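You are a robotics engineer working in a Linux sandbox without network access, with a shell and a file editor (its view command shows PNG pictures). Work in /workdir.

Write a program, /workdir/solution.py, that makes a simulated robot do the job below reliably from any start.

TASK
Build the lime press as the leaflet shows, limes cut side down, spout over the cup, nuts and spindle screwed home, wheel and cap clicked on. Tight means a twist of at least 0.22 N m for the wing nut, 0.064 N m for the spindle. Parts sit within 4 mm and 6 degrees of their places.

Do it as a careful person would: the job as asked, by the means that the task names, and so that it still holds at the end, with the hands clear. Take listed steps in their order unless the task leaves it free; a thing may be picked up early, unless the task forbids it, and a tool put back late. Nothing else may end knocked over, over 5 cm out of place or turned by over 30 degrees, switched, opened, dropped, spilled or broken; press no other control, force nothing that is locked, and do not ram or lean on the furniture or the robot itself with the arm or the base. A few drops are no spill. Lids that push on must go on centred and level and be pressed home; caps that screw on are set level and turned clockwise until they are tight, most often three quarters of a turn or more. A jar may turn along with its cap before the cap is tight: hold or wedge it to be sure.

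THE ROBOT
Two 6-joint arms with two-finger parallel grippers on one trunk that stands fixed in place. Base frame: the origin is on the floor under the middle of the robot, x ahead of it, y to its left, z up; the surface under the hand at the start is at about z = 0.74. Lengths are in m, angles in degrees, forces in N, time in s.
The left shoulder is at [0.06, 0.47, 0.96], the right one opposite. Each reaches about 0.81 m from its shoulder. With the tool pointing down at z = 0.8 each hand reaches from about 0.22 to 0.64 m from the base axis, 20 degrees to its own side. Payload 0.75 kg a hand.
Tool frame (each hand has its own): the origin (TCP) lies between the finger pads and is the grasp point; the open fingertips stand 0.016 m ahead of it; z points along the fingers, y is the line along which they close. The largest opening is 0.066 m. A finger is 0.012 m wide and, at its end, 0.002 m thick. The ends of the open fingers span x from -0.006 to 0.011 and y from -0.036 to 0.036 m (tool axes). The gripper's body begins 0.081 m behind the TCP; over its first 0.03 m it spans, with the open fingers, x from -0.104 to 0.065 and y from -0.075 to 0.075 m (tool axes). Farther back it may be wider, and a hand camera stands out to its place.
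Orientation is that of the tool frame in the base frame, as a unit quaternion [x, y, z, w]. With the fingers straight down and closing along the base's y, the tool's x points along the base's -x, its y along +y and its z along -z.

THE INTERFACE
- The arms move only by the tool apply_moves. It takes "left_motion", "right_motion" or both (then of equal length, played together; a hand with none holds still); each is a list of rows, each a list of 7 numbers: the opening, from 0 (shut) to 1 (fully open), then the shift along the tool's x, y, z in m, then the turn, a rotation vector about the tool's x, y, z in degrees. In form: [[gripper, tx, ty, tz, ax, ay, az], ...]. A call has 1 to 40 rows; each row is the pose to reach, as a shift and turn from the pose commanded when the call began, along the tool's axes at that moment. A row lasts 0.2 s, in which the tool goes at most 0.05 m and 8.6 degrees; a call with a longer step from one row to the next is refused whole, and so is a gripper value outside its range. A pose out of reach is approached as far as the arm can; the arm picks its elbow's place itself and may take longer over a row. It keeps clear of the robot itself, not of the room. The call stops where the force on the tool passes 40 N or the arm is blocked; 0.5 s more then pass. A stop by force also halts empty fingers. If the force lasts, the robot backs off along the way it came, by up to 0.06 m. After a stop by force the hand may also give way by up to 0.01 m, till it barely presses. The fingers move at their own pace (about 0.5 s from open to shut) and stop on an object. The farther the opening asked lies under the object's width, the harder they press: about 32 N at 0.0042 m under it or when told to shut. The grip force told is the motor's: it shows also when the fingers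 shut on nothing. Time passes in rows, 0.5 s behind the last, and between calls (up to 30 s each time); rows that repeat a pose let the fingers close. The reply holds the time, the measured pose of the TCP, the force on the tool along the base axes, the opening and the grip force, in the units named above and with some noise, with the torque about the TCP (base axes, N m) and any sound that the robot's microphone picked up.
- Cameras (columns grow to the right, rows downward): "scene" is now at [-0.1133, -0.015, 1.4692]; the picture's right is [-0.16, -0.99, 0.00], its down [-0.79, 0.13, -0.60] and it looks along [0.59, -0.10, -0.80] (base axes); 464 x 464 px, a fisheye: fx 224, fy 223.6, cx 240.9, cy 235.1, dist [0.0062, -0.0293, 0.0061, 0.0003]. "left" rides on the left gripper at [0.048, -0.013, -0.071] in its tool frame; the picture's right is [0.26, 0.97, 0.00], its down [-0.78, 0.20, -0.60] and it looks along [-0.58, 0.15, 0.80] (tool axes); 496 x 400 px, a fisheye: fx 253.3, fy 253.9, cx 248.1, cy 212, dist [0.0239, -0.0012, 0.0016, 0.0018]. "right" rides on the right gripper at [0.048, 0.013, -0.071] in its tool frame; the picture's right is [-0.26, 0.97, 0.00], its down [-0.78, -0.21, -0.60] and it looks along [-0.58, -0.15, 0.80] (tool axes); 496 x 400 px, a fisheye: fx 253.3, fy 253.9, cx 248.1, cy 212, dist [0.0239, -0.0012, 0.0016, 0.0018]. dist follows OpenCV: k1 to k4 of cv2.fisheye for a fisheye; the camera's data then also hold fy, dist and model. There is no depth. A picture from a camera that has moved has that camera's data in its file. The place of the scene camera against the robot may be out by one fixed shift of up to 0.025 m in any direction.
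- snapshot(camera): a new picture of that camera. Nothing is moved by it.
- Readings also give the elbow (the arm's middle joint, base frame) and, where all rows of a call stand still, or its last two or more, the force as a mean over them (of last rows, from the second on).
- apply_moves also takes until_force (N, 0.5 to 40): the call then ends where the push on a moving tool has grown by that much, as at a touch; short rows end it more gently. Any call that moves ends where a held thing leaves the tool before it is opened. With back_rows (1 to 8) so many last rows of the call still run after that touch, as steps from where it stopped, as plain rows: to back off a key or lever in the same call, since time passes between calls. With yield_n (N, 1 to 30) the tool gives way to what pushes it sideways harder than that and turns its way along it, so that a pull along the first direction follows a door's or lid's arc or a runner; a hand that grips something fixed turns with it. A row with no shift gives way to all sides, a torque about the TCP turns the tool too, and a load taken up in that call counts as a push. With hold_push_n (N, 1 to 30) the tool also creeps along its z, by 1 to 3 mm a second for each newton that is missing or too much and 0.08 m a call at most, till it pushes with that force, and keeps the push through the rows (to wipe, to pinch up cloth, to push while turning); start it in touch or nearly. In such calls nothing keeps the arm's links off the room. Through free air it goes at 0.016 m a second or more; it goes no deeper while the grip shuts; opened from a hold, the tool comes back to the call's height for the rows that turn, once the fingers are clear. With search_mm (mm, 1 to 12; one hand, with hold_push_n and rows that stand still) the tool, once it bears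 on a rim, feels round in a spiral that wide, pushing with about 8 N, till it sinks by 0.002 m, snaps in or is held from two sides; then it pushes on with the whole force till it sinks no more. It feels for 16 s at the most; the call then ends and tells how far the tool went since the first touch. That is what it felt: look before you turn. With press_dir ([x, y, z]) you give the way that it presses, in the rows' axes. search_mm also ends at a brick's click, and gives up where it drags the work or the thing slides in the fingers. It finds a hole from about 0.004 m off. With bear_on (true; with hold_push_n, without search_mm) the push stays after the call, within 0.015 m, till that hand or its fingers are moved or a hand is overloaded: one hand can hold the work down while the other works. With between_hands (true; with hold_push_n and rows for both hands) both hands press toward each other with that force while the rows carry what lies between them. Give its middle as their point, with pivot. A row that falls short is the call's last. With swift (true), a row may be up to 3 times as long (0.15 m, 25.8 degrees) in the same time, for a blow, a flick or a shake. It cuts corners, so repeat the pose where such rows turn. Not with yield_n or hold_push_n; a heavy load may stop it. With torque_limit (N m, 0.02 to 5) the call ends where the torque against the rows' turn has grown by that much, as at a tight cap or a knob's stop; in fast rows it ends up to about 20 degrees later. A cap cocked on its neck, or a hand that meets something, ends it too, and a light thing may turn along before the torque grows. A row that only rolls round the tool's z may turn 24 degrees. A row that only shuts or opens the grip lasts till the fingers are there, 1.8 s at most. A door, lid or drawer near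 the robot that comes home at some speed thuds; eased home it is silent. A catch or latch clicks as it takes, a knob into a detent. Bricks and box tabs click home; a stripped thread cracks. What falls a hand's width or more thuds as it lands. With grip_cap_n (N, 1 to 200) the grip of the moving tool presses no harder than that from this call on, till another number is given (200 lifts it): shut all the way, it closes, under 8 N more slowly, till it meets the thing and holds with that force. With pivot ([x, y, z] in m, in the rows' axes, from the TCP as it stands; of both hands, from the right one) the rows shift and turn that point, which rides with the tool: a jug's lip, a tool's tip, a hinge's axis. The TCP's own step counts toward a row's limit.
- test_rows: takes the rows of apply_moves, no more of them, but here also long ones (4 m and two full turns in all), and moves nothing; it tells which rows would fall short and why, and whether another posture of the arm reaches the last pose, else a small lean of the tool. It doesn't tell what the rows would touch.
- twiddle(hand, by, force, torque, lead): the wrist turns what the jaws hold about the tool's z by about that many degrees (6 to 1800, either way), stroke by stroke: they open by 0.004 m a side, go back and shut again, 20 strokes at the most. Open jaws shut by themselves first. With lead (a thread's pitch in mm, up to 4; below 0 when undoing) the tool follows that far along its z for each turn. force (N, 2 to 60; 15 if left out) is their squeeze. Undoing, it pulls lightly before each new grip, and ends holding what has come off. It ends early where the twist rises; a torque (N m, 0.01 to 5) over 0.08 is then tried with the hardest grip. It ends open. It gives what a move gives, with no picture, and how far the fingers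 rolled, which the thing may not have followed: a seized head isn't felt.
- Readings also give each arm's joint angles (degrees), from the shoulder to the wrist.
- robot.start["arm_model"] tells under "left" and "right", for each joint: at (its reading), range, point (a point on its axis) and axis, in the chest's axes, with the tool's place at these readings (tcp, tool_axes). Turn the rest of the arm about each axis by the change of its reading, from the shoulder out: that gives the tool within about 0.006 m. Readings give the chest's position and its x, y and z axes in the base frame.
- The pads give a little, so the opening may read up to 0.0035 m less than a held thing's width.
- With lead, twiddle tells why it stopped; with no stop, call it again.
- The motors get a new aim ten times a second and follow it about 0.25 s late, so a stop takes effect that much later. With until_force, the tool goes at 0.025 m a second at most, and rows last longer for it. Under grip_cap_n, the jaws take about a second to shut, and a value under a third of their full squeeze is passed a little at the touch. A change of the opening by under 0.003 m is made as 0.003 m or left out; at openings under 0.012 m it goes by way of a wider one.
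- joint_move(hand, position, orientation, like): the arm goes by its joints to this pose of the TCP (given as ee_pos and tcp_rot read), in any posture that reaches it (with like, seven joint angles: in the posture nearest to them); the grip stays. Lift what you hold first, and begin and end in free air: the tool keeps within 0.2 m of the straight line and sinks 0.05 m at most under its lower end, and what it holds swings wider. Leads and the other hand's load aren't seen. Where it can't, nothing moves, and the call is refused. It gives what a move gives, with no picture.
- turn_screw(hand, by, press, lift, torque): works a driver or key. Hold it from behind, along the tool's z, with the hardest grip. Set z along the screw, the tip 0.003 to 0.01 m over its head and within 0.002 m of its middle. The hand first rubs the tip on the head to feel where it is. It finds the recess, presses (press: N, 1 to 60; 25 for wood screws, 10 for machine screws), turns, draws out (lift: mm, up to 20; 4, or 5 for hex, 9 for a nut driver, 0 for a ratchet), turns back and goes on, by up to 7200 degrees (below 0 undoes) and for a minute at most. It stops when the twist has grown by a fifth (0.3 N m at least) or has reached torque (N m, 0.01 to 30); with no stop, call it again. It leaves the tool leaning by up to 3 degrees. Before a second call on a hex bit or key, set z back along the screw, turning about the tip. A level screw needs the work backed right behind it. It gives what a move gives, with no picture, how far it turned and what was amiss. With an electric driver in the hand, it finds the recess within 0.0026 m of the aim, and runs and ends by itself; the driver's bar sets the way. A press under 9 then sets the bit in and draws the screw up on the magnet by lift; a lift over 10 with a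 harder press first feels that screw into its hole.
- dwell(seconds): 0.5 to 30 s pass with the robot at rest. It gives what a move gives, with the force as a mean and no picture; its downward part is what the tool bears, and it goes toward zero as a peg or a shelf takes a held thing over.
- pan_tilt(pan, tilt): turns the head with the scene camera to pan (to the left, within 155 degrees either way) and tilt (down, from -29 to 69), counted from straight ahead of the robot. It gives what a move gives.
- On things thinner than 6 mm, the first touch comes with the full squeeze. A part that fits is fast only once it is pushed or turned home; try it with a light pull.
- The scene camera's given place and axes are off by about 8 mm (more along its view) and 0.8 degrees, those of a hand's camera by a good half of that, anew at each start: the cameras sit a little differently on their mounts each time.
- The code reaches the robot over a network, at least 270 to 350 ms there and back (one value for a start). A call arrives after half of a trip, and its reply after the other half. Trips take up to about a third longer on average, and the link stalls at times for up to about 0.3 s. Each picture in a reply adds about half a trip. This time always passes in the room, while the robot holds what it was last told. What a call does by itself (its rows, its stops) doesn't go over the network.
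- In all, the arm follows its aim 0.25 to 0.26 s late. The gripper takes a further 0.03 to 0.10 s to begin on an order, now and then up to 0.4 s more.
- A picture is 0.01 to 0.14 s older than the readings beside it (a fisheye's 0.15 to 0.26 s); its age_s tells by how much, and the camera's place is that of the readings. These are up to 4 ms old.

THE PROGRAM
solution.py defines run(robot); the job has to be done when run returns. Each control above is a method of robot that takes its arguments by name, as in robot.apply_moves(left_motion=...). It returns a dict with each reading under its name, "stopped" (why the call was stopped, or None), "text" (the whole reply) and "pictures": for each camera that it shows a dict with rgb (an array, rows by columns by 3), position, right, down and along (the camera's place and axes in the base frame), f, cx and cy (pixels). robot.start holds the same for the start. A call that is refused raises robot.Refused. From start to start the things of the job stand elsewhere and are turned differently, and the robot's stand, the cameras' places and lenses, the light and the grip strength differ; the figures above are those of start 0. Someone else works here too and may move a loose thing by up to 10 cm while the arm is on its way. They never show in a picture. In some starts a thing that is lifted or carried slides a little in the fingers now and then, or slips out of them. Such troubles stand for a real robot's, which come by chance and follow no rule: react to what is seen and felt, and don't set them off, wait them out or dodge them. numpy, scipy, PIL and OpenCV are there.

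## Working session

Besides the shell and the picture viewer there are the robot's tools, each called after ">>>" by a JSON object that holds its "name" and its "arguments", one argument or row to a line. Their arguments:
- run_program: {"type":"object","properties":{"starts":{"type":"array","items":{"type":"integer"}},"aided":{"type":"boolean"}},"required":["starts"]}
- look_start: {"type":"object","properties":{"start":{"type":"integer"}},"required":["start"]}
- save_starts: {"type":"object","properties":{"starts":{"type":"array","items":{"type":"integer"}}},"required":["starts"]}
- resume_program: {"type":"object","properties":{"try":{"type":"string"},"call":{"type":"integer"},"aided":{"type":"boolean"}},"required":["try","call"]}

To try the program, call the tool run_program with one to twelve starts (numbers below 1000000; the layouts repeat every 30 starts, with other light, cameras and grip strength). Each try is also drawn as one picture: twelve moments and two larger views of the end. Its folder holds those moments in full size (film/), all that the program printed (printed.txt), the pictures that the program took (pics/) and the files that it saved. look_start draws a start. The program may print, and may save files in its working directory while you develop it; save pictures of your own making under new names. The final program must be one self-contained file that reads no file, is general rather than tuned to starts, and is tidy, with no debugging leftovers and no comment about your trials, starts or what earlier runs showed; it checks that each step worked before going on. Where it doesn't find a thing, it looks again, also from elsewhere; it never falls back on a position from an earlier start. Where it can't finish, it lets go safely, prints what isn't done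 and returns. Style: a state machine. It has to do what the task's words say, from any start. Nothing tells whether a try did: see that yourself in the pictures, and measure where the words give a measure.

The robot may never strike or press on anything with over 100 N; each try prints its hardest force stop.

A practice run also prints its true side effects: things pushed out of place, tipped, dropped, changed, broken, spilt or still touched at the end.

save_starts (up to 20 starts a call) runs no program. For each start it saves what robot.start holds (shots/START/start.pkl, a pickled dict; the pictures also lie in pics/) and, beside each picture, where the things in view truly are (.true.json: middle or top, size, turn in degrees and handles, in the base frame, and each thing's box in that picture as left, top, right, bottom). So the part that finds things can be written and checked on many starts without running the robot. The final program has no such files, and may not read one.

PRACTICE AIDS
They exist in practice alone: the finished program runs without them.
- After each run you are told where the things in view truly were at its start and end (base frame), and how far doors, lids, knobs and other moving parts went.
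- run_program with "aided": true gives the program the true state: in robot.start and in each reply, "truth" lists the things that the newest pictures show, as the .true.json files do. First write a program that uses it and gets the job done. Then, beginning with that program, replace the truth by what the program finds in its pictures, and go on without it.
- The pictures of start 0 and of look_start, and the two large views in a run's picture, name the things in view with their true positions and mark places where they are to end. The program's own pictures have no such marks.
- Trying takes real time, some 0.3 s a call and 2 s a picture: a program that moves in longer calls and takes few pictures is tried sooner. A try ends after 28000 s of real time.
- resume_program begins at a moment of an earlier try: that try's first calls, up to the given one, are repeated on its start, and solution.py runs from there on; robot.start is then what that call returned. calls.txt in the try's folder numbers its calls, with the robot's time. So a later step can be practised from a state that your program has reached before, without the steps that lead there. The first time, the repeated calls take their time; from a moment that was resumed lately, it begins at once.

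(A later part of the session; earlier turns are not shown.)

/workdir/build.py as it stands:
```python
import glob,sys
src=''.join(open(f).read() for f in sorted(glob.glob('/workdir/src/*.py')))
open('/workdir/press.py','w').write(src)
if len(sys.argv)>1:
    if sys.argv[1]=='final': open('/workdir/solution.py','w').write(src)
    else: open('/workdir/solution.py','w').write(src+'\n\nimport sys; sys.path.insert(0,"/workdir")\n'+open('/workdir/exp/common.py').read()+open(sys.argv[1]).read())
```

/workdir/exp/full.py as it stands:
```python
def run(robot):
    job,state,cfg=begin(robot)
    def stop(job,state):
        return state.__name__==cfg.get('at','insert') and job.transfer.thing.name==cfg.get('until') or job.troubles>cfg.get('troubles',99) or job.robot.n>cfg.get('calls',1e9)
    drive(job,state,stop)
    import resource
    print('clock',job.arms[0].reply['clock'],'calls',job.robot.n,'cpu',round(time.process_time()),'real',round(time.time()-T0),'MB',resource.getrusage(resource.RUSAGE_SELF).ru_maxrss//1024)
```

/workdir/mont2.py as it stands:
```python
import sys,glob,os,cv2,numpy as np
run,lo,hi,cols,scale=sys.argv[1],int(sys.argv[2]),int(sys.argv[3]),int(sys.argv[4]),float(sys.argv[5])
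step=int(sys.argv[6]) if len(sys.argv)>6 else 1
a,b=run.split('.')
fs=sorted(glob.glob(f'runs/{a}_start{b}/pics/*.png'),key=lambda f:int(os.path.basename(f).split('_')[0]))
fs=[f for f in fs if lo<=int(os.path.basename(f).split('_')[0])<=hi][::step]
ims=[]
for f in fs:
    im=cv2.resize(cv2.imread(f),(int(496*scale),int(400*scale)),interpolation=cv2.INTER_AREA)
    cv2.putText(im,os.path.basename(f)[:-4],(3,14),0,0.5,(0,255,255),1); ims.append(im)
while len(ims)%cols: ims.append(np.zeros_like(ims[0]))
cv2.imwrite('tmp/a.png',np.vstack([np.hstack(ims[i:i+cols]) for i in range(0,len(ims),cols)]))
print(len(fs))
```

View /workdir/tmp/a.png

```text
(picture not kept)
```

```bash
cd /workdir && sed -n '/def finish_seating/,/def let_go/p' src/80_job.py; cat src/70_cell.py
```

```text
    def finish_seating(self, thing, seat):
        """The state that goes on with a thing that is already about in its seat, if there is one."""
        offset = seat.offset(thing, self.base)
        if length(offset[:2]) > 5 or thing.frame[2, 2] < 0.96:
            return None
        if thing.name in THREADS and -5 < offset[2] < seat.entry:
            state = self.regrip
        elif abs(offset[2]) < 4 and thing is not self.rejected:
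            state = self.check
        elif abs(offset[2]) < 3 and thing.name == "pan" and thing.frame[:3, 0] @ self.base.frame[:3, 0] > 0.5:
            state = self.turn_pan
        else:
            return None
        self.tries[seat] += state != self.check
        self.transfer = Transfer(self.arms[0], thing, seat)
        return state

    def plan(self, thing, seat, later=None):
        """Plans a thing's next transfer: toward its seat, or to where it can wait to be taken in a later terrain.
        A thing that is hemmed in has a neighbour moved first."""
        if thing.name == "pan":
            self.sight_spout(thing)
        settle(thing, self.things)
        terrain, seen = self.terrain(thing), thing.frame
        taken = (terrain.maps[0] > 0) | (self.way is not None and swept_cells(self.way))
        for frame in [seen] + [levelled(thing, [rest], np.pi) for rest in LYING_NUT if rocks(thing)]:
            thing.frame = frame
            staging = staging_frames(thing, self.arms, taken, self.area)
            if later:
                staging = staging[within_reach(thing.name, staging, self.arms, later)]
            self.transfer = plan_transfer(thing, seat, self.base, self.arms, terrain, staging, self.mishaps, not later)
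            if self.transfer:
                self.transfer.makeshift = frame is not seen
                return self.pick
        thing.frame = seen
        if neighbour := self.in_the_way_of(thing):
            return self.set_aside(neighbour)
        raise Lost(thing, "can't be brought to its place as it seems to lie")

    def in_the_way_of(self, thing):
        """The loose thing, if there is one, that keeps the fingers from a thing and can itself be taken."""
        def takeable(one, *without):
            return can_take(one, self.arms, self.terrain(one, *without))

        gaps = {other: length(other.middle - thing.middle) - other.kind.radius for other in self.loose()}
        near = [other for other in sorted(gaps, key=gaps.get) if other is not thing and gaps[other] < 0.12]
        if takeable(thing) or not takeable(thing, *near):
            return None
        movable = [other for other in near if self.tries[other.name] < MOST_TRIES and takeable(other)]
        return max(movable, key=lambda other: takeable(thing, other), default=None)

    def in_turn(self, thing):
        """The terrain that will be there when a thing has its turn."""
        site = self.base.frame if self.way is None else self.way[-1]
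        return terrain_in_turn(thing.name, site, self.things, self.arms)

    def set_aside(self, thing):
        self.tries[thing.name] += 1
        return self.plan(thing, next(seat for seat in SEATS if seat.name == thing.name), self.in_turn(thing))

    def drag(self):
        """Slides the base by its two rods to where the left arm reaches all of it from above."""
        way, self.way, base = self.way, None, self.base
        _, holds = rod_holds(way, self.arms, self.terrain(base))
        if holds is None:
            raise Failed("the rods can't be reached")
        tools = []
        for arm, hold in zip(self.arms, holds):
            arm.grip = 0.5
            self.travel(arm, shifted(base.frame @ hold, 0.05 * Z), alone=arm is self.arms[0])
            self.track_press([arm.look()], freedom(8, 3, 0.7, 2))
            tools.append(base.frame @ hold)
        for arm, tool in zip(self.arms, tools):
            self.ease(arm, tool, (8, 0), 1.5 * MM)
            arm.shut()
        stopped = any(abs(arm.opening - 7.6 * MM) > 3 * MM for arm in self.arms)
        steps = slide(way[0], way[-1], 30) @ inverse(way[0])
        steps = np.array([steps[0]] * 4 + [*steps] + [steps[-1]] * 3)
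        steps[1:-1, 2, 3] += np.minimum(0.005 * np.minimum(np.arange(1, 36), np.arange(35, 0, -1) * 2), 0.018)
        stopped = stopped or move_both(self.arms, [steps @ tool for tool in tools])
        if not stopped:
            base.frame = way[-1]
        for arm in self.arms:
            arm.set_opening(0.03)
        for arm in self.arms:
            self.lift(arm, 0.05, rest=2)
        self.track_press([self.arms[0].look()], freedom(8, 3, 0.7, 3))
        self.park(self.arms[1])
        return self.choose

    def pick(self):
        self.grip()
        self.lift(self.transfer.arm, 0.025, 0.008)
        return self.insert if self.transfer.seat else self.put_down

    def approach(self, shift=np.zeros(3)):
        """Looks at the thing from two places and sets the open fingers about it; gives the hand's pose."""
        arm, thing, grasp = self.transfer.arm, self.transfer.thing, self.transfer.grasp
        hold, planned = self.transfer.start_turn @ grasp.tool, thing.frame
        tool = shifted(planned @ hold, shift)
        up = (Z - tool[2, 1] * tool[:3, 1]) / (1 - tool[2, 1] ** 2)
        over = (thing.points[:, 2].max() - carry(tool, FINGER_END * MM * Z)[2] + 0.01) * up
        terrain, q = self.terrain(thing), arm.solve(tool)[None]
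        gap = max(np.linspace(TIGHT_GAP, FINGER_GAP, 4), key=lambda gap: min(
            gap, (terrain.room(arm, q, hand_points(opening_for(grasp, gap)))[0] + 2) * MM))
        spin, aloft, fits = (0.3, 0.08, 1) if thing.name == "pan" else (8, 0, 2)
        spreads = [freedom(8, 2, 0.5, spin), freedom(8, 4, 8, spin)][:fits]
        arm.grip, arm.snapped = 1.0, False
        self.travel(arm, self.beside(arm, shifted(tool, over), 0.015, aloft))
        views = [arm.look()]
        if refit(thing, views, self.things, *spreads, resting=True) < SEEN:
            thing.frame = planned
        arm.grip = opening_for(grasp, gap) / FULL_OPENING
        self.go(arm, shifted(tool, over + (thing.frame - planned)[:3, 3] * [1, 1, 0]), rest=3, level_first=True)
        views.append(arm.look())
        spreads = [freedom(3, 2.5, 0.5, spin), freedom(4, 4, 6, spin)][:fits]
        if refit(thing, views, self.things, *spreads, resting=True) < SEEN or is_gone(thing, views[1], self.things):
            thing.frame = planned
            raise Lost(thing)
        self.reconcile(thing, planned, hold, terrain)
        tool = shifted(thing.frame @ hold, shift - 1.2 * MM * rocks(thing) * Z)
        self.ease(arm, tool, [over[2] / MM - 4], max(gap - 2.5 * MM - length(shift), 1 * MM), 0.004, up)
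        self.ease(arm, tool, [4], 1.3 * MM, 0.004, up)
        self.touch(arm, tool)
        if length((arm.tool - tool)[:3, 3]) > (6.5 + 2 * self.mishaps[arm, grasp]) * MM:
            raise Blocked(arm, f"doesn't get round the {thing.name}")
        return tool

    def reconcile(self, thing, planned, hold, terrain):
        """Checks that a thing, seen from near by, lies as planned. A slant is followed if the arm can."""
        def differs():
            return angle_between(planned[2, :3], thing.frame[2, :3]) > 13 * DEG

        if self.transfer.makeshift and differs():
            thing.frame = levelled(thing, [planned[:3, :3]], np.pi)
        seen, slanted = thing.frame, differs()
        settle(thing, self.things)
        if slanted and differs():
            raise Failed(f"the {thing.name} lies otherwise than it seemed")
        if attainable(self.transfer.arm, seen @ hold, terrain):
            thing.frame = seen

    def grip(self):
        arm, thing, grasp = self.transfer.arm, self.transfer.thing, self.transfer.grasp
        self.approach()
        before = arm.tool
        arm.shut(grasp.squeeze)
        if not grasp.holds(arm, 7 * MM if thing.name == "lime" else 4 * MM):
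            raise Lost(thing, "isn't gripped")
        self.in_hand = inverse(before) @ thing.frame @ self.transfer.start_turn
        self.in_hand[1, 3] -= carry(self.in_hand, carry(grasp.tool, (PAD_MIDDLE * MM, 0, 0.01)))[1]
        self.held, self.gripped, self.rejected, thing.seat = thing, self.in_hand, None, None

    def let_go(self, arm, gap, rise):


# ---------------------------------------------------------------- the work cell: moving and looking

SIGHT = unit(np.array([-0.3, 0, 0.95]))
SEEN = 0.2


def levelled(thing, rests=(), within=26 * DEG):
    """A thing's frame, turned about its middle into the nearest way to rest unless it is far from any."""
    rests = rests or thing.kind.rests + LYING_NUT * (thing.name == "nut")
    ups = (np.array(rests)[:, 2] @ symmetries(thing.name)[:, :3, :3]).reshape(-1, 3) @ thing.frame[:3, :3].T
    up = ups[ups[:, 2].argmax()]
    if angle_between(up, Z) > within:
        return thing.frame
    return pose(thing.middle, swing(up, Z) @ thing.frame[:3, :3]) @ pose(-thing.kind.middle)


def settle(thing, others):
    """Levels a thing that seems a little tilted, and raises it if it seems sunk into what it lies on."""
    thing.frame = levelled(thing)
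    thing.frame = shifted(thing.frame, np.clip(support_under(thing, others) - thing.points[:, 2].min(), 0, 0.008) * Z)


def rocks(thing):
    """Whether a thing is a nut on its side, which may have rolled onto either wing or tipped onto both."""
    return thing.name == "nut" and abs(thing.frame[2, 2]) < 0.7


def refit(thing, views, others, *spreads, resting=False):
    """Fits a thing anew to close views and gives the score. Of several spreads, a wider one has to fit clearly
    better; the first may take a thing to rest level. A round thing keeps its turn about its axis."""
    near = neighbours(thing, others)
    if thing.name == "lime":
        spreads = [spread * [1, 1, 1, 0.02, 0.02, 0.02] for spread in spreads]
    trials = [(thing.frame, spread, 0.025 * index) for index, spread in enumerate(spreads)]
    if resting:
        starts = [levelled(thing)]
        if rocks(thing):
            starts += [levelled(thing, [rest], np.pi) for rest in LYING_NUT]
        elif thing.name == "nut":
            starts += [starts[0] @ pose(axes=turn(Z, yaw * DEG)) for yaw in (25, 50)]
        trials[:1] = [(start, spreads[0], 0.01 * (index > 0)) for index, start in enumerate(starts)]
    fits = [fit_pose(thing.kind, start, views, spread, near) for start, spread, _ in trials]
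    frame, score = fits[np.argmax([fit[1] - trial[2] for fit, trial in zip(fits, trials)])]
    if len(symmetries(thing.name)) > 2:
        frame[:3, :3] = swung(thing.frame[:3, :3], frame[:3, 2])
    thing.frame = frame
    return score


def is_gone(thing, view, others):
    """Whether a view that should show a thing's edges doesn't."""
    _, score = fit_pose(thing.kind, thing.frame, [view], freedom(1, 1, 0.3, 0.3), neighbours(thing, others), ())
    return 0 < score < SEEN / 2


def fit_press(press, views, loose, spread):
    """The frame and score of the base, the first of the press's things. The others, which have some play, only
    serve to find it and to tell a true fit from a chance one."""
    base, whole, fine = press[0], Group(press), freedom(1.2, 1, 0.2, 0.3)
    trials = [(base.kind, base.frame, np.minimum(spread, freedom(2.5, 2, 0.4, 0.5)), loose + press[1:]),
              (whole, levelled(base), spread, loose)]
    if len(press) == 1:
        trials.append((whole, base.frame, freedom(20, 3, 0.7, 8), loose))
    starts = [fit_pose(shape, frame, views, room, blockers)[0] for shape, frame, room, blockers in trials]
    fits = [fit_pose(base.kind, start, views, fine, loose + whole.placed(start)[1:], ()) for start in starts]
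    return max(fits, key=lambda fit: fit[1] + fit_pose(whole, fit[0], views, fine, loose, ())[1])


class Cell:
    """The arms and what is known of the things on the table."""

    def __init__(self, robot):
        self.robot = robot
        self.arms = [Arm(robot, "left"), Arm(robot, "right")]
        self.things, self.area = [], WORK_AREA.copy()
        self.held, self.in_hand, self.gripped = None, None, None

    def named(self, name):
        return [thing for thing in self.things if thing.name == name]

    @property
    def base(self):
        return self.named("base")[0]

    def besides(self, *things):
        return [thing for thing in self.things if thing not in things]

    def terrain(self, *without):
        return Terrain(self.besides(self.held, *without), self.arms)

    def move(self, arm, path, rest=1, free=True):
        """Follows postures; a stop, an emptied hand or a touch in what should be free air is trouble."""
        width = arm.opening
        stopped = arm.follow(path, rest, free)
        if self.held and arm.grip == 0:
            self.held.frame = arm.tool @ self.in_hand
            if arm.opening < max(width - 6 * MM, 0.8 * MM):
                dropped, self.held = self.held, None
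                raise Lost(dropped, "has slipped out of the fingers")
        if stopped:
            raise Blocked(arm, f"was stopped: {stopped}")
        if free and arm.force[2] > 1.6 * BEARING and (arm.tool - arm.tool_at(path[-1]))[2, 3] > 2 * MM:
            raise Blocked(arm)

    def go(self, arm, tool, step=0.015, rest=2, level_first=False):
        self.move(arm, arm.line(arm.tool, tool, step, level_first), rest=rest)
        if rest and length((arm.tool - tool)[:3, 3]) > 13 * MM:
            raise Blocked(arm)

    def ease(self, arm, tool, heights, within, step=0.002, up=Z):
        """Comes down through heights (mm) over a pose in small steps, each of which corrects the one before."""
        for height in heights:
            goal = shifted(tool, height * MM * up)
            self.go(arm, goal, step, rest=1)
        for _ in range(4):
            if length((arm.tool - goal)[:2, 3]) < within or arm.force[2] > BEARING:
                break
            self.go(arm, goal, step, rest=1)

    def touch(self, arm, tool, step=0.002, rest=2):
        """Moves toward a pose that something may be in the way of."""
        self.move(arm, arm.line(arm.intended, tool, step), rest=rest, free=False)

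    def work_down(self, arm, tool):
        """Lowers the held thing to a pose; where it catches on the way, it is circled there under a light push."""
        self.touch(arm, tool, 0.005)
        for radius in (2 * MM, 3.5 * MM):
            height, share = (arm.tool - tool)[2, 3], np.linspace(0, 1, 25)
            if height > 7 * MM:
                circling = turn(Z, 6 * np.pi * share) @ (radius * X) + np.outer(height + (1 - 6 * share) * MM, Z)
                self.move(arm, arm.solve(shifted(tool, circling)), free=False)
                self.touch(arm, tool, 0.005)

    def bear_down(self, arm, most, force=BEARING, step=2.5 * MM):
        """Lowers the hand in steps until it presses with a force, has sunk so far, or something has snapped on."""
        top = arm.tool
        for depth in np.arange(step, most + force / STIFFNESS, step):
            if arm.force[2] > force or arm.snapped or (top - arm.tool)[2, 3] > most:
                break
            self.touch(arm, shifted(top, -depth * Z), step / 2, rest=1)

    def lift(self, arm, least, step=0.01, rest=0):
        """Draws the hand up until it and its load are above whatever lies under them."""
        gap = self.terrain().gaps(carry(arm.tool, self.load(arm)), 1).min()
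        low, rise = arm.tool[2, 3], np.clip(0.008 - gap, least, 0.11)
        heights = np.linspace(low, low + rise, int(rise / step) + 2)[1:]
        self.move(arm, [raised(arm, arm.q, height) for height in heights], rest=rest)

    def load(self, arm):
        """Points of the hand and of what it holds, in the tool frame."""
        points = hand_points(arm.opening)
        if self.held and arm.grip == 0:
            surface = self.held.kind.points
            points = np.concatenate([points, carry(self.in_hand, surface[::len(surface) // 300 + 1])])
        return points

    @staticmethod
    def regain_aim(arm):
        """Makes the aim of an arm that was stopped known again, a little higher up."""
        if arm.adrift:
            arm.jump(raised(arm, arm.q, arm.tool[2, 3] + 0.008))

    def travel(self, arm, tool, alone=True):
        """Takes an arm to a tool pose over everything in the way, the other arm being parked first."""
        if alone:
            self.park(self.arms[arm is self.arms[0]])
        self.regain_aim(arm)
        self.move(arm, route(arm, arm.q, arm.solve(tool), self.terrain(), self.load(arm)), rest=3)

    def park(self, arm):
        if length(arm.tool[:3, 3] - parking(arm)[:3, 3]) > 0.03:
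            self.travel(arm, parking(arm), alone=False)

    def beside(self, arm, tool, rise, aloft=0):
        """A pose above a tool pose and to one side, for a second angle of view, with a free way across; where the
        arm can, it is higher by so much again."""
        sides = np.array([(0, 0.03, 0), (0, -0.03, 0), (0.025, 0, 0), (-0.025, 0, 0), (0, 0, 0)]) @ tool[:3, :3].T
        terrain, points, options = self.terrain(), np.concatenate([self.load(arm), hand_points(0)]), []
        for side, extra in itertools.product(sides * [1, 1, 0], (0, 0.02, 0.045, 0.08)):
            tools = shifted(tool, np.outer((1, 0.5, 0), side) + (rise + extra) * Z)
            q, cost = posture_cost(arm, tools, 0)
            if np.isfinite(cost).all():
                cramped = 40 / (terrain.room(arm, q, points).min() + 1.001)
                options.append((cost[0] + cramped + 100 * abs(extra - aloft) + 130 * (0.03 - length(side)), tools[0]))
        return min(options, key=lambda option: option[0], default=(0, tool))[1]

    def look_at(self, point, distance, count=2, avoid=()):
        """Pictures of a point, from directions that differ from each other and from those to avoid."""
        axes = pointing_down(np.arange(0, 360, 20)[:, None] * DEG, np.array([-20, -5, 10, 25, 40]) * DEG)
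        axes, terrain, options = axes.reshape(-1, 3, 3), self.terrain(), []
        hand = hand_points(FULL_OPENING) + 8 * MM * Z
        for arm, farther in itertools.product(self.arms, (0, 0.05, 0.1)):
            tools = pose(point - axes @ (SIGHT * (distance + farther) + arm.mount[:3, 3]), axes)
            q, cost = posture_cost(arm, tools, 0)
            able = np.flatnonzero(np.isfinite(cost))
            for index in able[terrain.room(arm, q[able], hand) == MARGINS[-1]]:
                line = point + np.linspace(0.015, distance + farther, 60)[:, None] * -(axes[index] @ SIGHT)
                options.append((cost[index] + 30 * farther + 4 * (terrain.gaps(line).min() < 0), arm, tools[index]))
        views, rays = [], list(avoid)
        while options and len(views) < count:
            _, arm, tool = min(options, key=lambda option: option[0] + sum(
                8 * max(1 - angle_between(option[2][:3, :3] @ SIGHT, ray) / (40 * DEG), 0) for ray in rays))
            options = [option for option in options if option[1] is arm]
            arm.grip = 1.0
            self.travel(arm, tool)
            views.append(arm.look())
            rays.append(tool[:3, :3] @ SIGHT)
        return views

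    def inspect(self, thing):
        """Finds from near by how a thing lies that is about at its known place, and gives the fit's score."""
        views = self.look_at(thing.middle, 0.13 + thing.kind.radius)
        if views:
            thing.score = judge(thing, views, self.things)
        if views and thing.score < SURE and thing.kind.small:
            thing.score = explore(thing, views, self.things)
        return thing.score

    def sight_spout(self, pan):
        """Finds from some way off how the pan lies and where its spout points."""
        views = self.look_at(carry(pan.frame, np.array([0.085, 0, 0.026])), 0.2)
        if refit(pan, views, self.things, freedom(4, 1.5, 0.5, 3), freedom(8, 6, 5, 3), resting=True) > SEEN:
            aim_spout(pan, views, self.things)
        if refit(pan, views, self.things, freedom(1.5, 1, 0.5, 3)) < SEEN:
            raise Lost(pan)
        return views

    def track_press(self, views, spread):
        """Fits the base anew and takes what is built on it along; a held part may hide too much of it for that."""
        base, built = self.base, [thing for thing in self.things if thing.seat]
        frame, score = fit_press([base, *built], views, neighbours(base, self.besides(self.held, *built)), spread)
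        if score > SEEN:
            for thing in built:
                thing.frame = frame @ inverse(base.frame) @ thing.frame
            base.frame = frame
        elif not built and not self.held:
            raise Lost(base)

    def look_past_held(self, arm):
        """A picture, by which it is fitted how the held thing lies in the hand: as it was gripped, or has slid."""
        thing, view, fits = self.held, arm.look(), []
        slide = self.in_hand @ inverse(self.gripped)
        slid = length(slide[:3, 3]) > 3.5 * MM or length(rotation_vector(slide[:3, :3])) > 5 * DEG
        for grip in (self.gripped, self.in_hand)[:1 + slid]:
            thing.frame = view.tool @ grip
            axes, lever = view.tool[:3, :3], thing.middle - carry(view.tool, np.array([PAD_MIDDLE, 0, 10]) * MM)
            about_pads = np.block([[axes, np.cross(axes.T, lever).T], [0 * axes, axes]]) * np.repeat([MM, DEG], 3)
            spreads = about_pads * (2.5, 1.2, 1.5, 2, 3, 2.5), about_pads * (7, 2, 7, 6, 20, 8)
            fits.append((refit(thing, [view], [], *spreads), thing.frame))
        thing.score, frame = max(fits, key=lambda fit: fit[0])
        if thing.score > SEEN:
            self.in_hand = inverse(view.tool) @ frame
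        thing.frame = view.tool @ self.in_hand
        view.load = [Thing(thing.name, thing.frame)]
        return view


def parking(arm):
    return pose((0.3, 0.4 * arm.sign, 1.03), pointing_down())


def move_both(arms, paths):
    """Takes both arms along tool poses together."""
    rows = {}
    for arm, tools in zip(arms, paths):
        aims = arm.aims_for(arm.solve(np.array([*tools, tools[-1], tools[-1]])))
        rows[f"{arm.side}_motion"] = arm.rows(arm.tool_at(arm.aim), arm.tool_at(np.array(aims)))
        arm.aim = aims[-1]
    reply = arms[0].robot.apply_moves(**rows)
    for arm in arms:
        arm.take_reading(reply)
        if reply["stopped"]:
            arm.lose_aim()
    return reply["stopped"]
```

```bash
cd /workdir && python3 mont2.py 049.104 560 622 6 0.55; cp tmp/a.png tmp/b.png; python3 mont2.py 049.96 590 700 8 0.42; cat exp/common.py | head -120; cat cfg.sh
```

```text
15
24
# ---- practice harness
import dev,time,pickle,os,json,traceback
np.set_printoptions(precision=1,suppress=True,linewidth=200)
T0=time.time();TR=open('trace.txt','w');JOB=None;FITS=open('fits.pkl','wb')
def say(*a):
    r=JOB.robot;print(f'{r.n} {max(x.reply["clock"] for x in JOB.arms):.0f}s/{time.time()-T0:.0f}',*a,file=TR,flush=True)
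def sounds(arm):
    return [l for l in arm.reply['text'].split('\n') if l and not l.startswith(('left','right','clock','chest','head','stops so'))]
_look=Arm.look
def look(arm):
    v=_look(arm);v.n=JOB.robot.n;return v
Arm.look=look
_refit=refit
def refit(thing,views,others,*spread,**kw):
    f0=thing.frame;t0=time.process_time();s=_refit(thing,views,others,*spread,**kw);T=views[-1].tool
    d=carry(thing.frame,thing.kind.middle)-carry(f0,thing.kind.middle);r=rotation_vector(thing.frame[:3,:3]@f0[:3,:3].T)
    held=thing is JOB.held
    say('   fit','HELD' if held else '',thing.name,[v.n for v in views],f'{s:.2f}',T[:3,:3].T@d*1e3,T[:3,:3].T@r/DEG,f'{time.process_time()-t0:.1f}s')
    pickle.dump(dict(name=thing.name,held=held,views=[(v.n,v.frame,v.tool,v.opening,v.arm.side,v.arm.mount) for v in views],start=f0,frame=thing.frame,score=s,spread=spread,others=[(o.name,o.frame) for o in others if o is not thing]),FITS);FITS.flush()
    return s
_fit_press=fit_press
def fit_press(press,views,loose,spread):
    thing=press[0];f0=thing.frame;t0=time.process_time();frame,s=_fit_press(press,views,loose,spread);T=views[-1].tool
    d=carry(frame,thing.kind.middle)-carry(f0,thing.kind.middle);r=rotation_vector(frame[:3,:3]@f0[:3,:3].T)
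    say('   fit','',thing.name,[v.n for v in views],f'{s:.2f}',T[:3,:3].T@d*1e3,T[:3,:3].T@r/DEG,f'{time.process_time()-t0:.1f}s')
    pickle.dump(dict(name=thing.name,held=False,views=[(v.n,v.frame,v.tool,v.opening,v.arm.side,v.arm.mount) for v in views],start=f0,frame=frame,score=s,spread=[spread],others=[(o.name,o.frame) for o in loose+press[1:]]),FITS);FITS.flush()
    return frame,s
_follow=Arm.follow
def follow(arm,path,rest=1,free=True,**kw):
    st=_follow(arm,path,rest,free,**kw);g=arm.tool_at(np.asarray(path)[-1]);e=inverse(g)@arm.tool
    say('  ',arm.side[0],len(path),'' if free else 'TOUCH',g[:3,3]*1e3,'err',e[:3,3]*1e3,rotation_vector(e[:3,:3])/DEG,'F',arm.force,f'op{arm.opening*1e3:.1f}',st or '',sounds(arm) or '')
    return st
Arm.follow=follow
_open=Arm.set_opening
def set_opening(arm,w,*a,**kw):
    t=arm.tool;_open(arm,w,*a,**kw);say('  ',arm.side[0],f'open {w*1e3:.1f} -> {arm.opening*1e3:.1f} sq{arm.squeeze:.0f} moved',(inverse(t)@arm.tool)[:3,3]*1e3,sounds(arm) or '')
Arm.set_opening=set_opening
_roll=Arm.roll
def roll(arm,angle,step,advance=0.,**kw):
    q=arm.motor[5];st=_roll(arm,angle,step,advance,**kw);m=np.array(arm.reply[arm.side+'_moment'])
    say(f'   roll {angle/DEG:.0f}@{step/DEG:.0f} q6 {q/DEG:.0f}->{arm.motor[5]/DEG:.0f} z{(arm.tool[2,3]-TABLE)*1e3:.1f} Mz{m[2]:.2f} Fz{arm.force[2]:.1f} op{arm.opening*1e3:.1f}',(st or '')[:70],sounds(arm)[1 if st else 0:] or '');return st
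Arm.roll=roll
def dump(job,state):
    class Pk(pickle.Pickler):
        def persistent_id(s,o):
            if o is job.robot: return 'robot'
            if isinstance(o,Seat): return ('seat',SEATS.index(o))
            if isinstance(o,Grasp): return next(('grasp',k,g.index(o)) for k,g in GRASPS.items() if o in g)
            if isinstance(o,(Arm,Thing,Transfer,Grasp,View,Lost,Failed)): return None
        def reducer_override(s,o):
            if isinstance(o,type) and o.__name__ in ('Arm','Thing','Transfer','Grasp','View'): return (dev.klass,(o.__name__,))
            return NotImplemented
    d={k:v for k,v in job.__dict__.items() if k not in('views','trouble') and not callable(v)}
    Pk(open(f'ck_{job.robot.n}.pkl','wb')).dump((state.__name__ if state else None,d))
def restore(job,f):
    dev.CLASSES.update(Arm=Arm,Thing=Thing,Transfer=Transfer,Grasp=Grasp,View=View)
    class Un(pickle.Unpickler):
        def persistent_load(s,p): return job.robot if p=='robot' else SEATS[p[1]] if p[0]=='seat' else GRASPS[p[1]][p[2]]
    name,d=Un(open(f,'rb')).load();job.__dict__.update(d)
    for a in job.arms:
        a.snapped=False;a.__dict__.setdefault('snags',[])
        if a.learnt_lag.ndim==2: a.learnt_lag=np.zeros(6);a.adrift=True
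        if 'clock' in job.robot.start: a.take_reading(job.robot.start)
    return getattr(job,name) if name else None
def begin(robot):
    global JOB
    cfg=json.load(open('/workdir/tmp/cfg.json'));robot=dev.Log(robot)
    if cfg.get('resume'):
        d=dev.rundir(cfg['resume'][0]);n=cfg['resume'][1]
        s0=pickle.load(open('/workdir/shots/0/start.pkl','rb'))
        now=robot.start;robot.start=s0;JOB=Job(robot);robot.start=now;robot.n=n
        state=restore(JOB,f'{d}/ck_{n}.pkl');JOB.troubles=0;JOB.__dict__.update(cfg.get('set',{}))
        return JOB,getattr(JOB,cfg['state']) if 'state' in cfg else state,cfg
    JOB=Job(robot);return JOB,JOB.survey,cfg
def drive(job,state,stop=lambda job,state:False):
    while state and not stop(job,state):
        t=job.transfer;t0=time.process_time()
        say('STATE',state.__name__,*((t.arm.side,t.thing.name,'seat' if t.seat else 'stage',t.grasp and f'w{t.grasp.width*1e3:.0f} lean{angle_between(t.grasp.tool[:3,2],-Z)/DEG:.0f}') if t and state.__name__ not in('choose','drag','locate','search') else ()))
        try: name=state.__name__;state=job.step(state)
        except Exception: print(traceback.format_exc());say(traceback.format_exc());return None
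        if name in('locate',): say([(t.name,round(t.score,2)) for t in job.things if t.score<.33],'missing',job.missing())
        if name=='centre': say('CENTRE',*[f'{t.name}{t.seat.offset(t,job.base)}' for t in job.things if t.name in NUDGES and t.seat])
        if name=='check' and state.__name__=='choose':
            off=inverse(t.seat.on(job.base)@t.end_turn)@t.thing.frame;say('CHECK',t.thing.name,off[:3,3]*1e3,rotation_vector(off[:3,:3])/DEG,bool(t.thing.seat))
        dump(job,state)
    return state
_print=print
def print(*a,**k):
    _print(*a,**k)
    if 'file' not in k and JOB: say('PRINT',*a)
    if 'file' not in k and isinstance(__import__('sys').exception(),(ValueError,IndexError)): _print(traceback.format_exc());say(traceback.format_exc())
echo "$1" > /workdir/tmp/cfg.json; cd /workdir && python3 build.py ${2:-exp/full.py}
```

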